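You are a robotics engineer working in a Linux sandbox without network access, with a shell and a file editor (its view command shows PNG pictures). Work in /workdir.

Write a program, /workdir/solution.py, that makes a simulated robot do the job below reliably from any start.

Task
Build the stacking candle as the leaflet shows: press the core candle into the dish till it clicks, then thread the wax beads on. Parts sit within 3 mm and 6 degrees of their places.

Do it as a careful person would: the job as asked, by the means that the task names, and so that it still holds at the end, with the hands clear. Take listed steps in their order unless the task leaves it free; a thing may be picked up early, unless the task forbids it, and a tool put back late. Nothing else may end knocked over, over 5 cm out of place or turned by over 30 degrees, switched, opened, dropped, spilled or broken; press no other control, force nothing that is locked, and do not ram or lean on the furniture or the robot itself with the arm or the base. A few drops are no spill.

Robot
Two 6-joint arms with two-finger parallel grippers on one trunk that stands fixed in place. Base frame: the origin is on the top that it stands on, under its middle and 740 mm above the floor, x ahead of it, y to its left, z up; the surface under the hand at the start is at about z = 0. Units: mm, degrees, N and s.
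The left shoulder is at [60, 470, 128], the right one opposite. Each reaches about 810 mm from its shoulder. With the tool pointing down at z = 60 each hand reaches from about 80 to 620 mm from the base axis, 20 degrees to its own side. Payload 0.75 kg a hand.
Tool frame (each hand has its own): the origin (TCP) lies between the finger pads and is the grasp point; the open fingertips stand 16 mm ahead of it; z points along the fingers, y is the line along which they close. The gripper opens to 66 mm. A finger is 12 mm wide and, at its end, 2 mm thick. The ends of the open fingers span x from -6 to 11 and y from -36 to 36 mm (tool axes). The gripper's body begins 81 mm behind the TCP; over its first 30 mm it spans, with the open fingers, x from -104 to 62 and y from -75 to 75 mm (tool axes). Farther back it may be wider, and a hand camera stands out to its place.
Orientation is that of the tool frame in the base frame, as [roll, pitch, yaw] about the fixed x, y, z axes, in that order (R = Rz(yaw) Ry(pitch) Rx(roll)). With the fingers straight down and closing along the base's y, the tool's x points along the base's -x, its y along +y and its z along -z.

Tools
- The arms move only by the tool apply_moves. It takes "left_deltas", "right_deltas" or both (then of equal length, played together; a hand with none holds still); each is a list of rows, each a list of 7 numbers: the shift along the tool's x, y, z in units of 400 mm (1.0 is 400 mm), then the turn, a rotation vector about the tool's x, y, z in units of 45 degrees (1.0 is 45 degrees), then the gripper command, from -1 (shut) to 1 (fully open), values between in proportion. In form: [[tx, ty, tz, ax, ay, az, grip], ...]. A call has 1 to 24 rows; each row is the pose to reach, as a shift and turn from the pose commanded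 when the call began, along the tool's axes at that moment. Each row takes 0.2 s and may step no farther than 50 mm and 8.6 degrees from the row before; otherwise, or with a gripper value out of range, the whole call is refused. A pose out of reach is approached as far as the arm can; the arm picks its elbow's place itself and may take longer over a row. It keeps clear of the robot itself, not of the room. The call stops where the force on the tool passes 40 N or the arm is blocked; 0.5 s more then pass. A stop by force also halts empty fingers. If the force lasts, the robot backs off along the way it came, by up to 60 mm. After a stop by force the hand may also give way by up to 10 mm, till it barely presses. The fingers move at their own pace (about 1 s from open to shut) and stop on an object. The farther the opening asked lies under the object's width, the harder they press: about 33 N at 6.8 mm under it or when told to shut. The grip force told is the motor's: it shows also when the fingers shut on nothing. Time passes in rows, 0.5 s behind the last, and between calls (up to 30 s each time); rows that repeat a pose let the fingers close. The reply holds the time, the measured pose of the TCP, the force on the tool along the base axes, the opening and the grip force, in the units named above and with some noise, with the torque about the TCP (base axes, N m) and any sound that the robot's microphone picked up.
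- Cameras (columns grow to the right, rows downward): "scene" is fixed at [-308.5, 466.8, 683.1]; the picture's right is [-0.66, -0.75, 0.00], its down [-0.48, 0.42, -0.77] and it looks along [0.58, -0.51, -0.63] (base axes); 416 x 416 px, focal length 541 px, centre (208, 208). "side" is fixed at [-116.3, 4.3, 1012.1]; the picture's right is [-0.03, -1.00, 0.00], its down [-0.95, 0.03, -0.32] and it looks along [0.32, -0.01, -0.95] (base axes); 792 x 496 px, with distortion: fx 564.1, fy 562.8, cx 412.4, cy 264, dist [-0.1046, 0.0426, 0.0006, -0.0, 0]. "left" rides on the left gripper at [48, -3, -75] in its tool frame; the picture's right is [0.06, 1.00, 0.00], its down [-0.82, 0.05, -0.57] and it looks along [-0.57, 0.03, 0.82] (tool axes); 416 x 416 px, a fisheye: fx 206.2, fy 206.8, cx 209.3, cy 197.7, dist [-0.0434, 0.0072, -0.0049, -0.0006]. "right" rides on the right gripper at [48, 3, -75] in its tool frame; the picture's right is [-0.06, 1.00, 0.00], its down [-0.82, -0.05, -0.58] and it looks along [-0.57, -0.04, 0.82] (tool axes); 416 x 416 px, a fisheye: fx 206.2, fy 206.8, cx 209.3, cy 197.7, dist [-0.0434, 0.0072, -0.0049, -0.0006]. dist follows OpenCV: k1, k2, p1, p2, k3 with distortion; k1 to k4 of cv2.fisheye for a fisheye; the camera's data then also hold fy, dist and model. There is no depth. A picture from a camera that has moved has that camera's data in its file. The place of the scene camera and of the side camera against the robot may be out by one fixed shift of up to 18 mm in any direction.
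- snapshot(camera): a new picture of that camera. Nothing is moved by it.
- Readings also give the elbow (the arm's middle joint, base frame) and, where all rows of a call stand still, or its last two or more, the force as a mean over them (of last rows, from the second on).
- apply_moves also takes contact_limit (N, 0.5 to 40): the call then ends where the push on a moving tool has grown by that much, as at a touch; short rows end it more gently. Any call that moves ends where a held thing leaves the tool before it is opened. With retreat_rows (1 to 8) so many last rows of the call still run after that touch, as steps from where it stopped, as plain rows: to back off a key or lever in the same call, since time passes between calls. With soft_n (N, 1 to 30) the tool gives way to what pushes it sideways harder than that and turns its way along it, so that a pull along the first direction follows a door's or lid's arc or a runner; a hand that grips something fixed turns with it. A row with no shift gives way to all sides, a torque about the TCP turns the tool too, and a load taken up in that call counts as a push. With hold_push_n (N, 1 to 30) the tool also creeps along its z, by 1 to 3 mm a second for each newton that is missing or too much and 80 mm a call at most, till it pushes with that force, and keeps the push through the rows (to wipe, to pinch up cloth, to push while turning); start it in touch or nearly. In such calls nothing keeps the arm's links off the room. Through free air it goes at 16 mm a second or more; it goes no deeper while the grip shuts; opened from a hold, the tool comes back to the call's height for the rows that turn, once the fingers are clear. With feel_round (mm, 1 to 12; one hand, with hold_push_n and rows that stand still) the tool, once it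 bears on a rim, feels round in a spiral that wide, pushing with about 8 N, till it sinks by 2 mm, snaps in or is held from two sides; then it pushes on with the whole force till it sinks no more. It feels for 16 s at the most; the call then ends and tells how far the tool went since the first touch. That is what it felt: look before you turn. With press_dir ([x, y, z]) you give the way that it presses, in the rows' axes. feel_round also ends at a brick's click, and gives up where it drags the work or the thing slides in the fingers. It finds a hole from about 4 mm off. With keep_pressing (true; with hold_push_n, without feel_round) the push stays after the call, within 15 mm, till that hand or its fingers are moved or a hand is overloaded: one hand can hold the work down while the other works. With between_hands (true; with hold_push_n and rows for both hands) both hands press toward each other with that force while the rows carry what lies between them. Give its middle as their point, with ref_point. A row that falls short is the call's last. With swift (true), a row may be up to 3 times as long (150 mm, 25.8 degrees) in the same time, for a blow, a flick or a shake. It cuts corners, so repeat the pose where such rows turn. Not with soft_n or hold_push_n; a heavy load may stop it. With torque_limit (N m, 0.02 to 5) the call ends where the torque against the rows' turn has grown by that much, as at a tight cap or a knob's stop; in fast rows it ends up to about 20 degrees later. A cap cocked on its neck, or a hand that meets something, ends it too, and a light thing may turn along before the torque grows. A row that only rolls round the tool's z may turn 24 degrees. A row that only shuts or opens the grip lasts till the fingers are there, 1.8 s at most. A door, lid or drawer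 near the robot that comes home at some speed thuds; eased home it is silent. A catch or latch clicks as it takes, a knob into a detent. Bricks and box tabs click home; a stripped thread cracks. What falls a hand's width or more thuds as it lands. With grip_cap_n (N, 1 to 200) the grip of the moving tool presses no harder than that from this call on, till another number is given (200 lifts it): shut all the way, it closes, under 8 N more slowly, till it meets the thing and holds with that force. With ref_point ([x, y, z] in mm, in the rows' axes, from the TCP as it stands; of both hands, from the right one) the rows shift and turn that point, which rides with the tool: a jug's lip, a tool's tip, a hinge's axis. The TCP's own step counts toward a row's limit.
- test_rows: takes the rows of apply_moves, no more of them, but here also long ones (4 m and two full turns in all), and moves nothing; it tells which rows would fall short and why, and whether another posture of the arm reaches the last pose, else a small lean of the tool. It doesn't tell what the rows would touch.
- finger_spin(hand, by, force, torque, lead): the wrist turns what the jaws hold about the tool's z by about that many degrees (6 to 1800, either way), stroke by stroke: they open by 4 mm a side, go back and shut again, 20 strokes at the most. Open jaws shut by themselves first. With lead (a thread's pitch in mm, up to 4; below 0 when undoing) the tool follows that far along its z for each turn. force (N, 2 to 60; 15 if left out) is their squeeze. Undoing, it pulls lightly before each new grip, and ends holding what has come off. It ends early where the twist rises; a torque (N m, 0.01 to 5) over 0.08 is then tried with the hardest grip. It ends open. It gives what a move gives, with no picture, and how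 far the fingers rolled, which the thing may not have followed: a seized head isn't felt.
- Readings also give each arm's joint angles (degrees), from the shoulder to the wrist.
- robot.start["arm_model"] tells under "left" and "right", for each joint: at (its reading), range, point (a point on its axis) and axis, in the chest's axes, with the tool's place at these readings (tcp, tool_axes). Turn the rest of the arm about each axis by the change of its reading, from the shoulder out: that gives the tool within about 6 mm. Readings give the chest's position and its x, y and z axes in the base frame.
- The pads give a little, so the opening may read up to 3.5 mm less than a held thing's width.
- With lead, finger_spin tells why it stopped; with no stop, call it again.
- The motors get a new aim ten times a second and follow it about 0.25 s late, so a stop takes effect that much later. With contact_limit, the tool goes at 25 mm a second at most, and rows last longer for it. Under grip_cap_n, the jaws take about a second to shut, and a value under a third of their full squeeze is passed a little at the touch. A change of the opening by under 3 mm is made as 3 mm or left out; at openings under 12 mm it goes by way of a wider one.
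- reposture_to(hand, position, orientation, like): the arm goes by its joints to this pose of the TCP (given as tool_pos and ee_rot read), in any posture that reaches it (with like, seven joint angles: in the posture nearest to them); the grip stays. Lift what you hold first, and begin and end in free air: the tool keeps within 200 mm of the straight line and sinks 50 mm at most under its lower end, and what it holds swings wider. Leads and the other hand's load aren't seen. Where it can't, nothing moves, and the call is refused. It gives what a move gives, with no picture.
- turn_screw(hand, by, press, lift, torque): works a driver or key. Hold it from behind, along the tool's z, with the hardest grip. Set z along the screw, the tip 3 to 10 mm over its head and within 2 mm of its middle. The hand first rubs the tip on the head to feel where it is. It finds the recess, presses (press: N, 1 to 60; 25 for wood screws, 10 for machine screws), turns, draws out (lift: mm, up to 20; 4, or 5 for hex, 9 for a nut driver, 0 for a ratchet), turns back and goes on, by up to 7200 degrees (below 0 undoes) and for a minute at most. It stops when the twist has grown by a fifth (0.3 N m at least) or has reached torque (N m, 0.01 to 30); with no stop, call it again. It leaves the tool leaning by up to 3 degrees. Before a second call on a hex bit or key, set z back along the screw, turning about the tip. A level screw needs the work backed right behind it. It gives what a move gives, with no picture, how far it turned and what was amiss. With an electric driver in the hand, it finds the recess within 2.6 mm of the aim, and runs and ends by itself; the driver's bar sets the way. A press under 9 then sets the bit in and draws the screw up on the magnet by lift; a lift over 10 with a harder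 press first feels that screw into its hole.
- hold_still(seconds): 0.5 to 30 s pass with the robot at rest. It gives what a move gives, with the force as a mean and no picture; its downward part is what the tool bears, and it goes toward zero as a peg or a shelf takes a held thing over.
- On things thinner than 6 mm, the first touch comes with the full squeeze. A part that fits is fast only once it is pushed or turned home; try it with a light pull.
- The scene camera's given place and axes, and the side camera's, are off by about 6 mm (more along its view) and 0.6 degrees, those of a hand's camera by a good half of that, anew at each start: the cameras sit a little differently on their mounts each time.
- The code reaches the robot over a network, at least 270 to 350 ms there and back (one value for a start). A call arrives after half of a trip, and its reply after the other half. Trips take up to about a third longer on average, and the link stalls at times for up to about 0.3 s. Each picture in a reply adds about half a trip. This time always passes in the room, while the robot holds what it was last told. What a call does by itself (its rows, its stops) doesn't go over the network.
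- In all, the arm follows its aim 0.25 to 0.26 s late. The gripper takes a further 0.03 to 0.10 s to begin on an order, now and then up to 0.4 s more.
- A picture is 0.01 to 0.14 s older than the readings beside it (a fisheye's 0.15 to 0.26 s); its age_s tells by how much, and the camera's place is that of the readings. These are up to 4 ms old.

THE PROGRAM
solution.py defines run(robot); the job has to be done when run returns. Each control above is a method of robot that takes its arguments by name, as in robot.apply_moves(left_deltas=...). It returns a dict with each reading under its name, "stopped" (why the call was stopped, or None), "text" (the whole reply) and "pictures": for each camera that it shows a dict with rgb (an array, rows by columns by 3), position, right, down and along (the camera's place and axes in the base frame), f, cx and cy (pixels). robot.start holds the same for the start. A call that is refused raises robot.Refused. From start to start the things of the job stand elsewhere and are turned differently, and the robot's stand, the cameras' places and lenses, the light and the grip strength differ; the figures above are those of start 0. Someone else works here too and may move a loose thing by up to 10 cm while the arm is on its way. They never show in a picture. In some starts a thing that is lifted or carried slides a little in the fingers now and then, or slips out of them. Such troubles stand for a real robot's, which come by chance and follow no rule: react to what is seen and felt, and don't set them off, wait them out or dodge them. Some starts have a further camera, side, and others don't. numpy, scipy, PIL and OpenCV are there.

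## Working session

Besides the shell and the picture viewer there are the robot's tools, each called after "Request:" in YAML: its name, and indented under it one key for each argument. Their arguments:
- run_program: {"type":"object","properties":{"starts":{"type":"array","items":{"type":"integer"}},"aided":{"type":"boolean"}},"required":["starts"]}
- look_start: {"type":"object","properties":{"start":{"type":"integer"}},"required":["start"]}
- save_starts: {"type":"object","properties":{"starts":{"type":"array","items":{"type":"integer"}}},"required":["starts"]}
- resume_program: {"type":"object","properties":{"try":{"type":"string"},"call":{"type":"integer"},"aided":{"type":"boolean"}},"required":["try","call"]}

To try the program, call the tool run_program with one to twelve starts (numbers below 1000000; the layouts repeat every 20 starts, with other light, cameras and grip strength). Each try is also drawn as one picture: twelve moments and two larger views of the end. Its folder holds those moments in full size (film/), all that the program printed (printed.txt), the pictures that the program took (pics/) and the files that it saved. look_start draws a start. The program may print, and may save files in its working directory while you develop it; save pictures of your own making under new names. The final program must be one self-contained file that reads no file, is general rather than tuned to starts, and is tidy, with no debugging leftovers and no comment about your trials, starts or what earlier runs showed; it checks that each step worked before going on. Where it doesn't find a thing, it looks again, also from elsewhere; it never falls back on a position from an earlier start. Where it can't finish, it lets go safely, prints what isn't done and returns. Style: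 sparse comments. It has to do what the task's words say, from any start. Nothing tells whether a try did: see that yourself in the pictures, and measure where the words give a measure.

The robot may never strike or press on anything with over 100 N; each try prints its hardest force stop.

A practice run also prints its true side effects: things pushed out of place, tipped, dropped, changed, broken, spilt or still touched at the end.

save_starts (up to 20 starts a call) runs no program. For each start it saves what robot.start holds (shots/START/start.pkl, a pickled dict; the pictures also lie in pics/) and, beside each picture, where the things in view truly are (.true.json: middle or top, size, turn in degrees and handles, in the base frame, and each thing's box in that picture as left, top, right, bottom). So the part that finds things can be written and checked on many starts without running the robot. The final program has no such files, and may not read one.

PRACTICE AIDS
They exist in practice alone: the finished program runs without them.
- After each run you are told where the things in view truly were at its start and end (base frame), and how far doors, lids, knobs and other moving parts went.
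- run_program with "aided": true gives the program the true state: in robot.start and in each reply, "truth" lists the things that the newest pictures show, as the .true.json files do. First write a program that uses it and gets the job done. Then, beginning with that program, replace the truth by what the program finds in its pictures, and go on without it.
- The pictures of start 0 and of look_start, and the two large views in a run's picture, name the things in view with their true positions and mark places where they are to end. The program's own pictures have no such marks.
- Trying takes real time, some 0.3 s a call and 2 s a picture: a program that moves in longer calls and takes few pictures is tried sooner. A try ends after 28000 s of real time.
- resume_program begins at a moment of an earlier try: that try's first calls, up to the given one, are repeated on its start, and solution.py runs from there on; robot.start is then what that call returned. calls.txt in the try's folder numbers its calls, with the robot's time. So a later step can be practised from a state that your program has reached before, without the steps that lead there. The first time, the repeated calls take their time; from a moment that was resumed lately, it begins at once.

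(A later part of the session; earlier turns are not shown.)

View /workdir/runs/035_start21000/film.png

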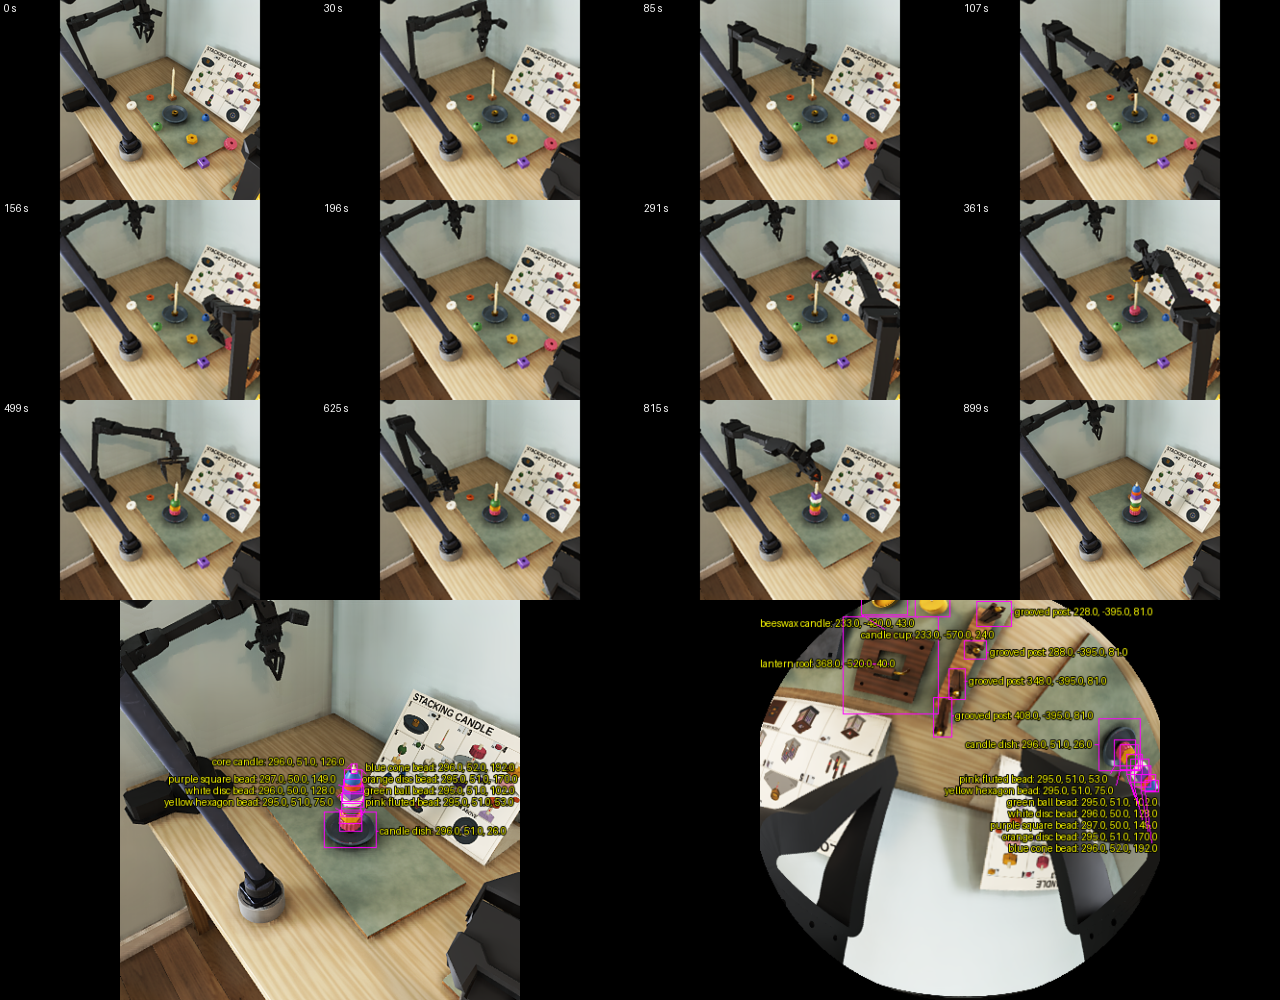

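View /workdir/runs/035_start28007/film.png

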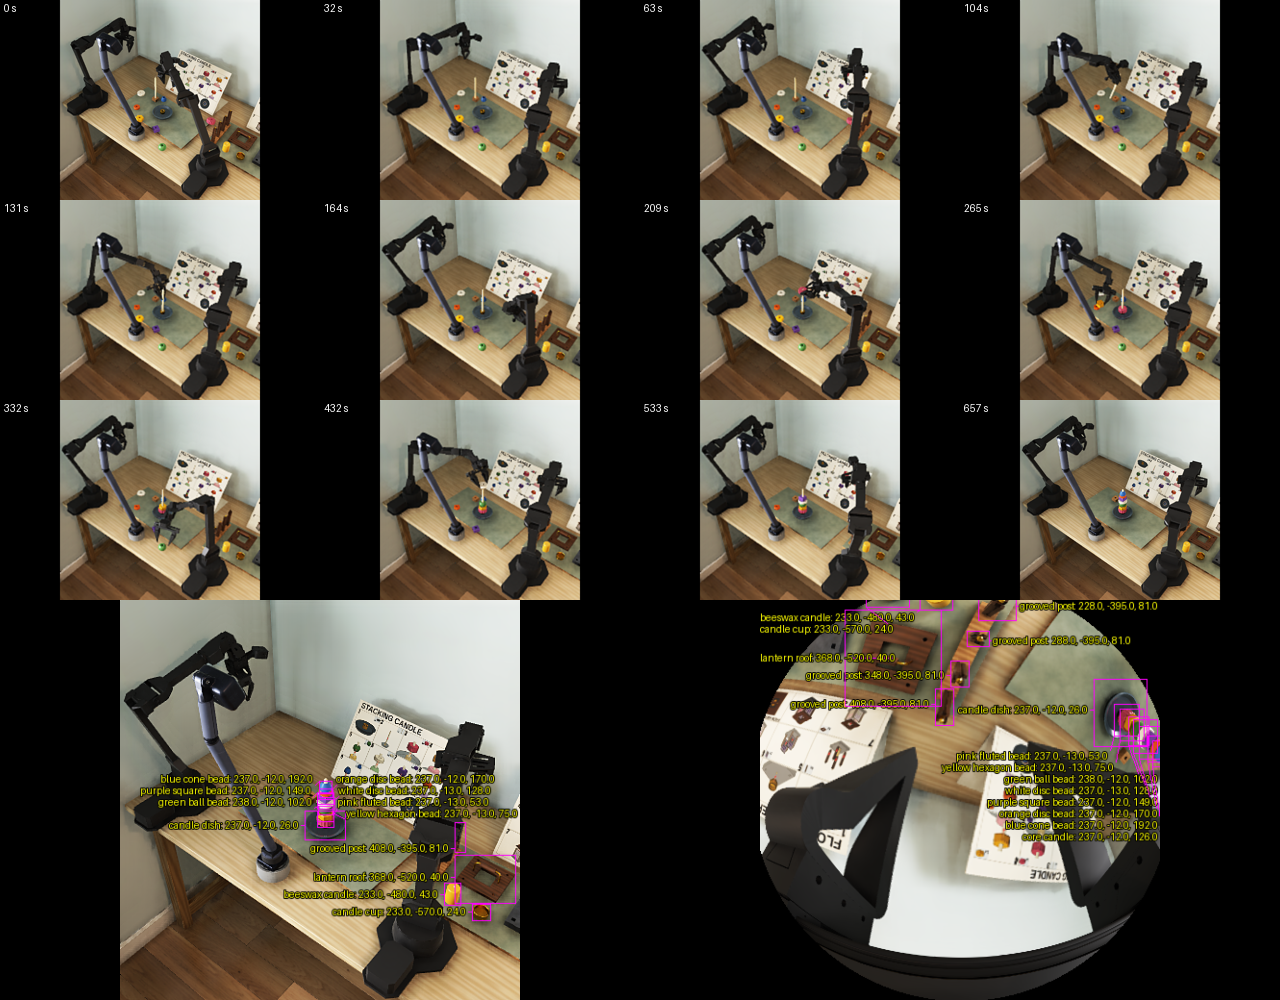

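```bash
cd /workdir; ls runs/035_start21000 | head; cat runs/035_start21000/printed.txt; grep -ciE 'click' runs/035_start*/calls.txt; grep -niE 'thud|left the|slip|crack' runs/035_start*/calls.txt | cut -c1-260 | head -40; head -5 runs/035_start21000/calls.txt | cut -c1-300; cmp solution.py bak/solution_v8.py && echo same
```

```text
calls.txt
film
film.png
pics
printed.txt
solution.py
Mishap: the pink fluted bead left the fingers.
Mishap: the white disc bead left the fingers.
The stacking candle is built.
runs/035_start21000/calls.txt:0
runs/035_start22001/calls.txt:0
runs/035_start23002/calls.txt:0
runs/035_start24003/calls.txt:0
runs/035_start25004/calls.txt:0
runs/035_start26005/calls.txt:0
runs/035_start27006/calls.txt:0
runs/035_start28007/calls.txt:0
runs/035_start29008/calls.txt:0
runs/035_start30009/calls.txt:0
1 1.1 s reposture_to
2 2.6 s reposture_to
3 5.5 s apply_moves
4 8.8 s apply_moves
5 9.2 s snapshot
same
```

```bash
cd /workdir; sed -n 520,1130p solution.py
```

```text
            X, normal = view.silhouette(self.placed(self.solid(profile)))
            z = (X - self.p) @ self.R[:, 2]
            real = ((z > a + 0.5) | (k == 0)) & (z < b - 0.5)
            if real.any():
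                yield X[real], normal[real], self.contrast
            if k == 0 and not self.sunk:  # the foot counts most
                foot = np.flatnonzero(z < a + 0.5).repeat(4)
                if len(foot):
                    yield X[foot], normal[foot], self.contrast

    def ground(self, eye, z):
        """Brings the foot to this height, while both ends stay in line with the eye."""
        foot, top = self.placed(np.outer([-self.half, self.SHOULDER], UP)) - eye
        foot, ray = foot * (z - eye[2]) / foot[2], unit(top)
        top = ray * (foot @ ray + np.sqrt((foot @ ray) ** 2 - foot @ foot + (self.half + self.SHOULDER) ** 2))
        self.R = swing(self.R[:, 2], top - foot) @ self.R
        self.p = eye + foot + self.half * self.R[:, 2]

    def balls(self):
        return np.c_[np.linspace(-96, 96, 14)[:, None] * UP, np.full(14, 7)]

    def skin(self):
        return self.solid([(z, 6) for z in np.linspace(-self.half, 85, 16)])


class Dish(Part):
    """The dish with its brass socket, and all that is mounted on it; the origin is the socket's mouth."""
    HEIGHT, DEPTH, RIM, SOCKET = 30.0, 18.0, 65.7, 16.0

    def __init__(self):
        super().__init__('dish', SLATE, [(-self.HEIGHT, 50), (-9, self.RIM)])
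        self.mounted = []

    def seat(self, part):
        """The place of the part's middle when it is mounted."""
        if isinstance(part, Core):
            return self.placed((part.half - self.DEPTH) * UP)
        below = self.mounted[1:self.mounted.index(part)] if part in self.mounted else self.mounted[1:]
        return self.placed((sum(2 * bead.half for bead in below) + part.half) * UP)

    def carry(self):
        for part in self.mounted:
            part.p, part.R = self.seat(part), self.R
            self.mounted[0].sunk = self.DEPTH + sum(2 * bead.half for bead in self.mounted[1:])

    def outlines(self, view):
        yield *self.edge(view, -9, self.RIM, 48), self.contrast
        if len(self.mounted) < 2:
            yield *self.edge(view, 0, self.SOCKET, 24), ending(BRASS)
        if self.mounted:
            self.carry()
            yield from self.mounted[0].outlines(view)

    def attitudes(self):
        return []

    def distance(self, X):
        across, z = norm((X - self.p)[..., :2]), (X - self.p)[..., 2]
        bowl = outside(across - self.RIM, z + 9, np.maximum(z + 25 - 1.1 * (across - 47).clip(0), -1) * 0.7)
        return np.minimum(bowl, outside(across - self.SOCKET, z))

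    def roof(self, X):
        across = norm((X - self.p)[..., :2])
        return (across < self.RIM) * (self.p[2] + np.interp(across, [16, 17, 47, 62], [0, -25, -25, -9]))


def make_beads():
    """The beads in the leaflet's order, from the bottom up."""
    def disc(r, half, edge):
        return [(-half, r - edge), (edge - half, r), (half - edge, r), (half, r - edge)]
    ball = [(z, np.sqrt(23 ** 2 - z * z)) for z in np.linspace(-17.5, 17.5, 9)]
    return [Part('pink fluted bead', tint(18, 22, 0.15, 0.5), disc(27.5, 12, 2), flutes=16),
            Part('yellow hexagon bead', tint(-82, 14, 0.5, 1.0), disc(23, 10, 2), sides=6),
            Part('green ball bead', tint(-128, 17, 0.08, 0.5), ball, tumbled=True),
            Part('white disc bead', pale([0.01, -0.04]), disc(27, 8, 2), light=True),
            Part('purple square bead', tint(60, 20, 0.15, 0.5), disc(18, 13, 1.5), sides=4),
            Part('orange disc bead', tint(-46, 15, 0.6, 0.95), disc(21, 8, 2)),
            Part('blue cone bead', tint(138, 22, 0.27, 0.55), [(-14, 18), (-12, 19), (-6, 19), (14, 10.5)], grip=-5.0)]


# ---------------------------------------------------------------- arms

def pose_in(reply, name):
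    return (np.array(reply[name + '_tool_pos'], float),
            Rotation.from_euler('xyz', reply[name + '_ee_rot'], degrees=True).as_matrix())


class Arm:
    """An arm's state, and how its true pose differs from its readings, learnt from views of the board."""
    # Doubt in the joint zeros, shoulder place, base lean, link lengths, tool offset and camera turn.
    DOUBT = np.array([2.5, 1, 1, 4, 2.5, 2.5, 30, 10, 2, 0.3, 0.3, 2, 2, 1.5, 1.5, 1.5, 0.4, 0.4, 0.4])
    SCATTER = np.array([1.5, 1.5, 1.5, 0.25, 0.25, 0.25])

    def __init__(self, name, start):
        self.name, self.side = name, 1 if name == 'left' else -1
        self.shoulder = np.array([60.0, 470.0 * self.side, 128.0])
        self.read(start)
        self.command = pose_in(start, name)
        self.grip = OPEN
        self.lag = np.array([[-0.1, 0.1], [-1.5, 0], [-0.7, 0.05], [0, 0.25], [-0.35, 0.05], [-0.2, 0.1]])
        self.error, self.prior, self.doubt = np.zeros(19), self.DOUBT.copy(), np.diag(self.DOUBT ** 2)
        self.shift, self.twist = np.zeros(3), np.eye(3)
        self.sightings, self.gains, self.mounts = [], [], []
        self.load = self.held = self.origin = None
        self.synced = self.parked = False
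        picture, (p, R) = start['pictures'][name], self.command
        axes = Rotation.from_matrix(np.array([picture[k] for k in ('right', 'down', 'along')]).T).as_matrix()
        self.mount = R.T @ (picture['position'] - p), R.T @ axes
        self.find_fingers(picture)

    def read(self, reply):
        self.q = self.joints(*pose_in(reply, self.name))
        self.angles, self.opening = list(reply[self.name + '_joint angles']), reply[self.name + '_gripper_width']
        self.force = np.array(reply[self.name + '_ft_force'])

    def joints(self, p, R):
        return inverse(p - self.shoulder, R)

    def nominal(self, q):
        p, R, _ = forward(q)
        return p + self.shoulder, R

    def model(self, q, error):
        p, R, elbow = forward(q + error[:6], UPPER + error[11], FORE + error[12])
        lean, base = rot([*error[9:11], 0]), self.shoulder + error[6:9]
        return (p + R @ error[13:16]) @ lean.T + base, lean @ R, elbow @ lean.T + base

    def pose(self, q=None):
        p, R, _ = self.model(self.q if q is None else q, self.error)
        return p + self.shift, self.twist @ R

    def solve(self, p, R):
        """The joint readings at which the tool truly has this pose."""
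        e = self.error
        lean = rot([*e[9:11], 0])
        R = lean.T @ self.twist.T @ R
        p = (p - self.shift - self.shoulder - e[6:9]) @ lean - R @ e[13:16]
        return inverse(p, R, UPPER + e[11], FORE + e[12]) - e[:6]

    def slack(self, q):
        """Degrees left to the nearest joint limit; nor may the arm stretch or swing its elbow far out."""
        sideways = self.side * 300 * np.sin(np.radians(q[..., :2])).prod(-1)
        stretch = (q[..., 2] - 24) / 2
        return np.min([np.minimum(q - LIMITS[:, 0], LIMITS[:, 1] - q).min(-1), (85 - sideways) / 4, stretch], 0)

    def spheres(self, q, opening, loaded=True):
        """Middles and radii of spheres that cover the hand, its load and the forearm."""
        p, R, elbow = self.model(q, self.error)
        hand = [np.c_[finger_cuts(opening).reshape(-1, 3), np.zeros(8 * len(FINGER))], BODY + [0, 0, 0, 3]]
        if self.load and loaded:
            balls = self.load.balls()
            hand.append(np.c_[self.held[0] + balls[:, :3] @ self.held[1].T, balls[:, 3]])
        hand, wrist = np.vstack(hand), (p - R[..., 2] * HAND)[..., None, :]
        forearm = wrist + (elbow[..., None, :] - wrist) * np.linspace(0.15, 0.75, 4)[:, None]
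        X = np.concatenate([p[..., None, :] + hand[:, :3] @ inv(R), forearm], -2)
        return X + self.shift, np.r_[hand[:, 3], np.full(4, 40)]

    def holds(self, part):
        return self.opening > 0.6 * part.width

    def take(self, part, p, R):
        """Notes how the part sits in the hand, whose pose is given."""
        self.load, self.held = part, (R.T @ (part.p - p), R.T @ part.R)

    def view(self, picture, opening):
        mount = self.mount[0], rot(self.error[16:]) @ self.mount[1]
        view = View(picture, *self.model(self.q, self.error)[:2], mount, opening)
        if self.gains:
            view.balance(np.median(self.gains[-9:], 0))
        return view

    def find_fingers(self, picture):
        """Corrects the camera's place on the hand by where the open fingers show."""
        view = self.view(picture, OPEN)
        view.clear[:] = 1
        tips = Fingertips(view)
        if fit([view], tips, [4, 4, 5, 0.01, 0.01, 0.01], (20, 14, 10, 6, 3, 3))[0] > 0.55:
            self.mounts.append(self.mount[0] - view.R.T @ (tips.p - view.p))
            self.mount = np.median(self.mounts, 0), self.mount[1]

    def misfit(self, error, q, p, R, turn):
        """How the poses seen (with the camera's turn then assumed) differ from those of the model."""
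        at, axes, _ = self.model(q, error)
        seen = R @ turn @ rot(error[16:]).T
        eye = (R - seen) @ self.mount[0]
        return np.concatenate([p + eye - at, rotvec(seen @ inv(axes))], -1)

    def locate(self, view, board):
        """Fixes the view's pose by the board's edges and learns from it. Tells whether that worked."""
        guess, turn, view.board = (view.p, view.R), rot(self.error[16:]), board
        here, *near = (self.misfit(self.error + step, self.q, *guess, turn) for step in [0, *0.01 * np.eye(19)])
        slope = (np.array(near) - here) * 100
        spread = slope.T @ self.doubt @ slope + np.diag(self.SCATTER ** 2)
        reach = np.clip(14 * np.sqrt(np.trace(spread[3:, 3:])), 8, 36)
        reaches, found = np.geomspace(reach, 3, 7 if reach > 12 else 4), []
        for shift in (0, -25, 25, -50, 50) if len(self.sightings) < 3 else (0,):
            start = view.p = guess[0] + shift * board.R[:, 1]
            view.R = guess[1]
            share, matched, gained = fit([view], board, spread, reaches, mover=view)
            found.append((matched * (1 - abs(shift) / 300), share, gained, start, view.p, view.R))
        matched, share, gained, start, view.p, view.R = max(found, key=lambda f: f[0])
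        if share < 0.45 or matched < 20:
            view.p, view.R = guess
            return False
        moved = np.r_[view.p - start, rotvec(view.R @ guess[1].T)]
        faint = gained + 1e-3 * np.diag(self.SCATTER ** -2)
        free = np.linalg.solve(faint, (gained + np.linalg.inv(spread)) @ moved)
        whiten = np.linalg.cholesky(np.linalg.inv(np.linalg.inv(faint) + np.diag(self.SCATTER ** 2) / 2)).T
        self.sightings.append((self.q, view.p, view.R, turn, whiten, free - moved))
        self.learn()
        return True

    def learn(self):
        q, p, R, turn, whiten, rest = map(np.array, zip(*self.sightings))
        near = 0.3 + 0.7 * np.exp(-(norm((q - self.q) * [1, 1, 1, 0.5, 0.5, 0.5]) / 40) ** 2)

        def residual(error):
            r = (whiten @ (self.misfit(error, q, p, R, turn) + rest)[..., None])[..., 0]
            return np.r_[(r * (near / (1 + (r * r).sum(1) / 40) ** 0.25)[:, None]).ravel(), error / self.prior]

        best = least_squares(residual, self.error, x_scale=self.DOUBT, max_nfev=8)
        self.error, self.doubt = best.x, np.linalg.inv(best.jac.T @ best.jac)

    def recentre(self, things):
        """Turns and shifts the frame, with these things in it, till this arm stands where it does on the trunk."""
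        turn, base = spin(2, -self.error[0]), self.shoulder + self.error[6:9] * [1, 1, 0]
        both, shift = np.kron(np.eye(2), turn), self.shoulder - turn @ base
        for thing in things:
            thing.p, thing.R = turn @ thing.p + shift, turn @ thing.R
        self.sightings = [(q, turn @ p + shift, turn @ R, camera, whiten @ both.T, both @ rest)
                          for q, p, R, camera, whiten, rest in self.sightings]
        self.error[[0, 6, 7]] = 0

    def anchor(self, view):
        """Makes the poses near here agree with this view."""
        p, R, _ = self.model(self.q, self.error)
        self.shift, self.twist = view.p - p, view.R @ R.T


# ---------------------------------------------------------------- the scene

def mean_over(votes, mask):
    return cv2.filter2D(votes, -1, mask / mask.sum(), borderType=cv2.BORDER_CONSTANT)


def mean_around(votes, inner, outer):
    d = norm(grid(*[np.arange(-20, 21) * Scene.CELL] * 2))
    return mean_over(votes, (d > inner) & (d < outer))


def patches(votes, radius):
    """Where the votes form a round patch with nothing like it around."""
    return mean_around(votes, -1, radius) - mean_around(votes, radius + 7, radius + 20)


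def stripes(votes, axes):
    """Where the votes form a stripe as long as the core, with nothing like it on either side."""
    along, across = np.moveaxis(grid(*[np.arange(-26, 27) * Scene.CELL] * 2) @ axes, -1, 0)
    inner, *sides = (mean_over(votes, (np.abs(along) < 100) & (np.abs(across - off) < 5)) for off in (0, 17, -17))
    return inner - np.max(sides, 0)


class Scene:
    """Where the board, the parts and the obstacles are."""
    CELL, MAST = 4, 55.0

    def __init__(self):
        self.board, self.mast = None, np.zeros(2)
        self.dish, self.core, self.beads = Dish(), Core(), make_beads()
        self.holder = Part('holder', WOOD, [(-11, 22), (11, 22)])
        self.cells = grid(range(-120, 660, self.CELL), range(-560, 560, self.CELL), [0])[:, :, 0]

    def things(self, skip=()):
        return [t for t in (self.dish, self.core, self.holder, *self.beads) if t.p is not None and t not in skip]

    def place_holder(self):
        """The holder is where the core stands."""
        self.holder.p = np.r_[self.core.p[:2], Board.TOP + self.holder.half]

    def distance(self, X, skip=()):
        """How far points are from the mast and the parts."""
        return np.min([norm(X[..., :2] - self.mast) - self.MAST] + [t.distance(X) for t in self.things(skip)], 0)

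    def overhang(self, X):
        """How far points lie behind the board, and how far beyond its ends."""
        over = (X - self.board.p) @ self.board.R
        return np.array([over[..., 0] - Board.HALF[0], np.abs(over[..., 1]) - Board.HALF[1]])

    def leeway(self, X, extra=0):
        """How far points are from where other things may stand: behind the board and beyond its ends."""
        behind, beside = self.overhang(X) - extra
        return np.minimum(outside(25 - behind, X[..., 2] - 270), outside(30 - beside, X[..., 2] - 170))

    def bounds(self, X, extra=0):
        """How far points are from where the leaning leaflet or a wall must be reckoned with."""
        behind, beside = self.overhang(X) - extra
        return np.minimum(70 + 0.35 * X[..., 2] - behind, outside(240 - beside, X[..., 2] - 270))

    def clearance(self, X, skip=()):
        if self.core.p is None and self.dish.p is None:
            return np.minimum(self.distance(X), X[..., 2] - 240)
        return np.min([self.distance(X, skip), self.board.distance(X), self.leeway(X)], 0)

    def floor(self, X, part):
        """The height of what a part would rest on at these points."""
< truncated lines 306-332 >
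... part) - X[:, 2])
                elif floor is not None:
                    if k and part.standing and angle(R[:, 2], UP) % 180 > 1:
                        continue
                    self.rest(part, floor)
                flat = floor is not None and part.standing
                lean, rise = (0.3, 0.4) if flat else (5, 1.5) if floor is not None else (7, 4 if k else 2)
                part.p = start + (start - eye) * (part.p[2] - start[2]) / min(start[2] - eye[2], -60)
                for reaches, doubt in ((np.geomspace(reach * 1.5, 5, 3), reach), ((4, 3), 2)):
                    if floor is not None:
                        self.rest(part, floor)
                    turn = 0.01 if flat and not part.sides else 20
                    share, matched, _ = fit(views, part, [doubt, doubt, rise, lean, lean, turn], reaches)
                if floor is not None and not flat:
                    part.p[2] = max(part.p[2], floor - (part.corners @ part.R[2]).min())
                propped = floor is None and (part is self.core or abs(part.R[2, 2]) < 0.982)
                trust = (1 if flat else 0.85 * (floor is not None or propped)) * (0.95 if k else 1)
                fits.append((share, matched, trust, part.p, part.R))
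        share = best_fit(part, fits) if fits else 0
        return share * max(map(part.stands_out, views)) if part in self.beads else share

    def examine_held(self, part, view):
        """Fits the part in the hand, which can only have slid and turned between the pads."""
        axes, (p, R), fits = np.kron(np.eye(2), view.R), (part.p, part.R), []
        spread = axes @ np.diag(part.PLAY ** 2) @ axes.T
        if part is self.core:
            spread[:3, :3] += np.outer(R[:, 2], R[:, 2]) * 3 ** 2
        turned = [(2, turn, 0.65 if part.sides else 0.8) for turn in (-36, -18, 18, 36) if part in self.beads]
        for wider, turn, trust in [(1, 0, 1), (4, 0, 0.85), *turned]:
            if turn and fits[0][0] > 0.56 and not part.tumbled:
                break
            part.p, part.R = p, rot(view.R[:, 1] * turn) @ R
            reaches = (14, 9, 6, 4, 3) if wider == 1 else (26, 20, 14, 9, 6, 4, 3)
            share, matched, _ = fit([view], part, spread * wider ** 2, reaches, swell=part.SWELL)
            fits.append((share, matched, trust, part.p, part.R))
        return best_fit(part, fits)

    def examine_dish(self, view, load=None, lean=0.25):
        """Fits the dish, with the core if that is in. Tells whether it is there."""
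        if load:
            view.hide(view.project(load.placed(load.corners * 1.05)))
        self.rest(self.dish)
        before = self.dish.p, self.dish.R
        share, matched, _ = fit([view], self.dish, [5, 5, 0.5, lean, lean, 0.01], (16, 10, 6, 4, 3))
        there = share > 0.3 and share * matched > 7
        if not there:
            self.dish.p, self.dish.R = before
        self.dish.carry()
        return there

    def examine_seat(self, part, view):
        """Tells whether the view shows the part mounted in its place, and notes its twist against the board."""
        seat, before = self.dish.seat(part), part.p
        part.p, part.R = seat, self.board.R
        if part is self.core:
            part.sunk = Dish.DEPTH
        share, matched, _ = fit([view], part, [2, 2, 2, 2, 2, 12 if part.sides else 0.01], (8, 5, 4, 3))
        if part.flutes:
            part.find_flutes(view)
        part.twist = heading(part.R[:, 0] @ self.board.R)
        off, part.p = norm(part.p - seat), before
        return share > (0.48 if part.light else 0.3) and matched > 10 and off < 6

    def update(self, part, view):
        """Follows up the part in a new view, and any bead that has been moved. Tells whether the part shows."""
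        for bead in self.beads:
            if bead is not part and bead not in self.dish.mounted and norm(bead.p - view.eye) < 350:
                before = bead.p, bead.R
                moved = not self.confirm(bead, view) and self.seek(bead, [view], around=bead.p, least=0.55)
                if not moved or norm(bead.p - before[0]) < 25 or view.shows(bead.placed(bead.corners)) < 0.9:
                    bead.p, bead.R = before
        return self.confirm(part, view, thorough=part is not self.core) or self.seek(part, [view], around=part.p)

    def confirm(self, part, view, thorough=False):
        before = part.p, part.R
        if view.shows(part.p) and self.examine(part, [view], thorough=thorough) > 0.4:
            return True
        part.p, part.R = before
        return False

    def votes(self, likeness, views, z):
        """How much the views speak for a colour at each cell at this height."""
        X, total, weight = self.cells + z * UP, 0, 0.15
        for view in views:
            rgb, clear = view.sample(view.project(X))
            sight = clear * ramp(angle(X - view.eye, -UP), 80, 40)
            total, weight = total + likeness(rgb) * sight, weight + sight
        return total / weight

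    def charts(self, part, views):
        """Charts of where the part is likely to be, each with its height and turn there."""
        if part is not self.core:
            for z in (22, 42) if part.tumbled else (22,):
                yield patches(self.votes(part.likeness, views, z), 0.45 * part.width), z, np.eye(3)
            return
        shaft = np.mean([patches(self.votes(part.likeness, views, z), 5) for z in range(50, 181, 26)], 0)
        yield shaft * (self.board.beyond(self.cells) < 100 * part.tumbled), Board.TOP + part.half, np.eye(3)
        for z in (12, 26) if part.tumbled else ():
            votes = self.votes(part.likeness, views, z)
            for R in aim(np.arange(0, 180, 5), 90):
                yield stripes(votes, R[:2, [2, 1]]), z, R

    def guesses(self, part, views, around):
        """Likely poses of a part, from its colour."""
        charts, heights, turns = zip(*self.charts(part, views))
        bare = np.maximum(self.votes(WOOD, views, 0), self.board.beyond(self.cells) < 0)
        allowed = (self.bounds(self.cells) > 5) | (mean_around(bare, 30, 46) > 0.45)  # not the leaflet's pictures
        allowed &= norm(self.cells[..., :2] - self.mast) > self.MAST + 5
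        if around is not None:
            allowed &= norm((self.cells - around)[..., :2]) < 125
        for other in self.things((part, self.holder, self.dish) if part is self.core else (part, *self.dish.mounted)):
            allowed &= norm((self.cells - other.p)[..., :2]) > min(other.radius, 25)
        for _ in range(3):
            k, i, j = np.unravel_index(np.argmax(np.array(charts) * allowed), np.shape(charts))
            if charts[k][i, j] < 0.08:
                return
            allowed &= norm(self.cells - self.cells[i, j]) > 35
            yield self.cells[i, j] + heights[k] * UP, turns[k], charts[k][i, j]

    def seek(self, part, views, around=None, least=0.42):
        """Looks for a part anywhere in these views. Tells whether it was found."""
        before, found = (part.p, part.R), []
        for part.p, part.R, vote in list(self.guesses(part, views, around)):
            near = sorted(views, key=lambda v: norm(v.eye - part.p) + 1000 * (not v.shows(part.p)))[:3]
            if not found or vote > 0.4 * found[0][2]:
                share = self.examine(part, [v for v in near if v.shows(part.p)] or near, thorough=True)
                found.append((share + 0.5 * vote, share, vote, part.p, part.R))
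        _, share, _, *pose = max(found, key=lambda f: f[0], default=(0, 0, 0))
        part.p, part.R = pose if share > least else before
        if part is self.dish:
            part.carry()
        return share > least


# ---------------------------------------------------------------- moving and looking

class Rig:
    """The robot with its soft arms, and the moves and looks that it can make."""
    CLOSE = np.array([0.12, 0.15, 0.15, 0.4, 0.25, 0.5])
    MARGIN = 30.0

    def __init__(self, robot):
        self.robot, self.scene = robot, Scene()
        self.arms = [Arm(name, robot.start) for name in ('left', 'right')]
        self.random = np.random.default_rng(0)
        self.clicked = False

    def call(self, arm, command, tool, **arguments):
        try:
            reply = getattr(self.robot, tool)(**arguments)
        except self.robot.Refused as refusal:
            arm.synced = False
            raise Trouble(f'a move was refused: {refusal}') from None
        arm.command, arm.parked = command, False
        arm.synced &= 'out of reach' not in reply['text']
        for each in self.arms:
            each.read(reply)
            if reply['stopped']:
                each.command, each.synced = pose_in(reply, each.name), False
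        self.clicked |= 'snap' in str(reply.get('heard'))
        if arm.load and not arm.holds(arm.load):
            raise Trouble(f'the {arm.load.name} left the fingers')
        if reply['stopped']:
            raise Trouble(f'the {arm.name} arm was stopped: {reply["stopped"]}')

    def play(self, arm, commands):
        """Commands these joint angles, one to a row."""
        (p0, R0), (p, R) = arm.command, arm.nominal(np.array(commands))
        rows = np.c_[(p - p0) @ R0 / 400, rotvec(R0.T @ R) / 45, np.full(len(p), 2 * arm.grip / OPEN - 1)]
        self.call(arm, (p[-1], R[-1]), 'apply_moves', **{arm.name + '_deltas': rows.tolist()})

    def set_grip(self, arm, opening):
        arm.grip = min(opening, OPEN)
        self.play(arm, [arm.joints(*arm.command)] * 4)

    def sync(self, arm, p, R):
        """A short move by the joints, after which the commanded pose is known exactly."""
        angles = Rotation.from_matrix(R).as_euler('xyz', degrees=True).tolist()
        self.call(arm, (p, R), 'reposture_to', hand=arm.name, position=p.tolist(), orientation=angles, like=arm.angles)
        arm.synced = True

    def resync(self, arm):
        if not arm.synced:
            with suppress(Trouble):
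                self.sync(arm, *arm.command)

    def drive(self, arm, aims, insist=False, free=True):
        """Leads the joints through these readings, commanding each one ahead by what it trails."""
        start, command = arm.q, arm.joints(*arm.command)
        low, high = arm.lag.T
        if insist:
            low, high = np.minimum(low, command - start), np.maximum(high, command - start)
        held, way, commands = start, np.zeros(6), [command]
        for q in aims:
            moving = np.abs(q - held) > self.CLOSE
            held, way = np.where(moving, q, held), np.where(moving, np.sign(q - held), way)
            commands.append(np.where(way == 0, command, q + np.where(way > 0, high, low)))
        self.play(arm, ndimage.uniform_filter1d(commands + commands[-1:], 3, axis=0, mode='nearest'))
        if free:
            for j in np.flatnonzero((arm.q - start) * way > 0.25):
                known = arm.lag[j, int(way[j] > 0)]
                arm.lag[j, int(way[j] > 0)] += 0.4 * np.clip(commands[-1][j] - arm.q[j] - known, -0.5, 0.5)

    def follow(self, arm, path, pace, free=True):
        p, R = arm.nominal(path)
        steps = np.maximum(norm(np.diff(p, axis=0)) / pace, norm(rotvec(R[1:] @ inv(R[:-1]))) / 6.5)
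        way = np.r_[0, np.cumsum(steps + 1e-6)]
        calls = int(way[-1] / 13) + 1
        for k in range(calls):
            t = np.linspace(0, 1, int(1.5 * way[-1] / calls) + 3)[1:]
            at = (k + t * t * (3 - 2 * t)) * way[-1] / calls
            self.drive(arm, np.array([np.interp(at, way, joint) for joint in path.T]).T, free=free)

    def reach(self, arm, p, R, pace=15, settle=0, free=True):
        """Moves the tool in a straight line to this true pose."""
        (p0, R0), t = arm.pose(), np.linspace(0, 1, 12)[:, None]
        path = arm.solve(p0 + (p - p0) * t, rot(rotvec(R @ R0.T) * t) @ R0)
        if arm.slack(path).min() < min(-3, arm.slack(arm.q) - 0.5):
            raise Trouble(f'a pose is out of the {arm.name} arm\'s reach')
        if (np.abs(path[-1] - arm.q) > self.CLOSE).any():
            self.follow(arm, path, pace, free)
        for _ in range(settle):
            if (np.abs(path[-1] - arm.q) > self.CLOSE).any() and norm(arm.pose()[0] - p) > 0.7:
                self.drive(arm, path[[-1, -1]], insist=True, free=free)

    def route(self, arm, goal):
        """The corners of a way by the joints that keeps clear of everything."""
        opening = arm.opening if arm.load else max(arm.grip, arm.opening)
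        ends, radii = arm.spheres(np.array([arm.q, goal]), opening)
        room = self.scene.clearance(ends, [arm.load]) - radii
        slack = min(arm.slack(arm.q), arm.slack(goal), 0) - 1

        def clear(q, margin):
            X = arm.spheres(q, opening)[0]
            wanted = np.minimum(margin, (room[:, None] - 2 + margin / 150 * norm(X - ends[:, None])).min(0))
            return (self.scene.clearance(X, [arm.load]) - radii > wanted).all(-1) & (arm.slack(q) > slack)

        for margin in (self.MARGIN, self.MARGIN / 2, self.MARGIN / 4):
            nodes = arm.q + (goal - arm.q) * self.random.uniform(-0.3, 1.3, (300, 1)).clip(0, 1)
            nodes += self.random.normal(0, [12, 15, 15, 15, 15, 15], (300, 6)) * self.random.uniform(0.3, 1.5, (300, 1))
            nodes = np.vstack([arm.q, goal, nodes[clear(nodes, margin * 1.3)]])
            cost = norm((nodes[:, None] - nodes) * [1, 1, 1, 0.4, 0.5, 0.3]) + 12
            for _ in range(400):
                before, way = dijkstra(cost, indices=1, return_predecessors=True)[1], [0]
                while before[way[-1]] >= 0:
                    way.append(before[way[-1]])
                if way[-1] != 1:
                    break
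                for a, b in zip(way, way[1:]):
                    if not clear(np.linspace(nodes[a], nodes[b], int(cost[a, b] / 1.5)), margin).all():
                        cost[a, b] = cost[b, a] = 0
                        break
                else:
                    return nodes[way[1:]]
        raise Trouble(f'the {arm.name} arm finds no clear way')

    def travel(self, arm, p, R):
        for other in self.arms:
            if other is not arm and not other.parked:
                self.park(other)
        self.go(arm, p, R)

    def go(self, arm, p, R):
        self.resync(arm)
        arm.shift, arm.twist = np.zeros(3), np.eye(3)
        for corner in self.route(arm, arm.solve(p, R)):
            self.follow(arm, np.linspace(arm.q, corner, 30), 25 if arm.load else 35)
        self.resync(arm)

    def park(self, arm):
        self.go(arm, np.array([330.0, 400.0 * arm.side, 320.0]), aim(-25 * arm.side, 10))
        arm.parked = True

    def rise(self, arm):
        """Lifts the hand from where it starts, leaning it outward as far as that needs."""
        p, R = pose_in(self.robot.start, arm.name)
        p[2] = max(p[2], 310)
        poses = rot(unit(np.cross(p - arm.shoulder, UP)) * np.arange(0, 51, 5)[:, None]) @ R
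        self.sync(arm, p, poses[np.argmax(arm.slack(arm.joints(p, poses)).clip(None, 5))])
```

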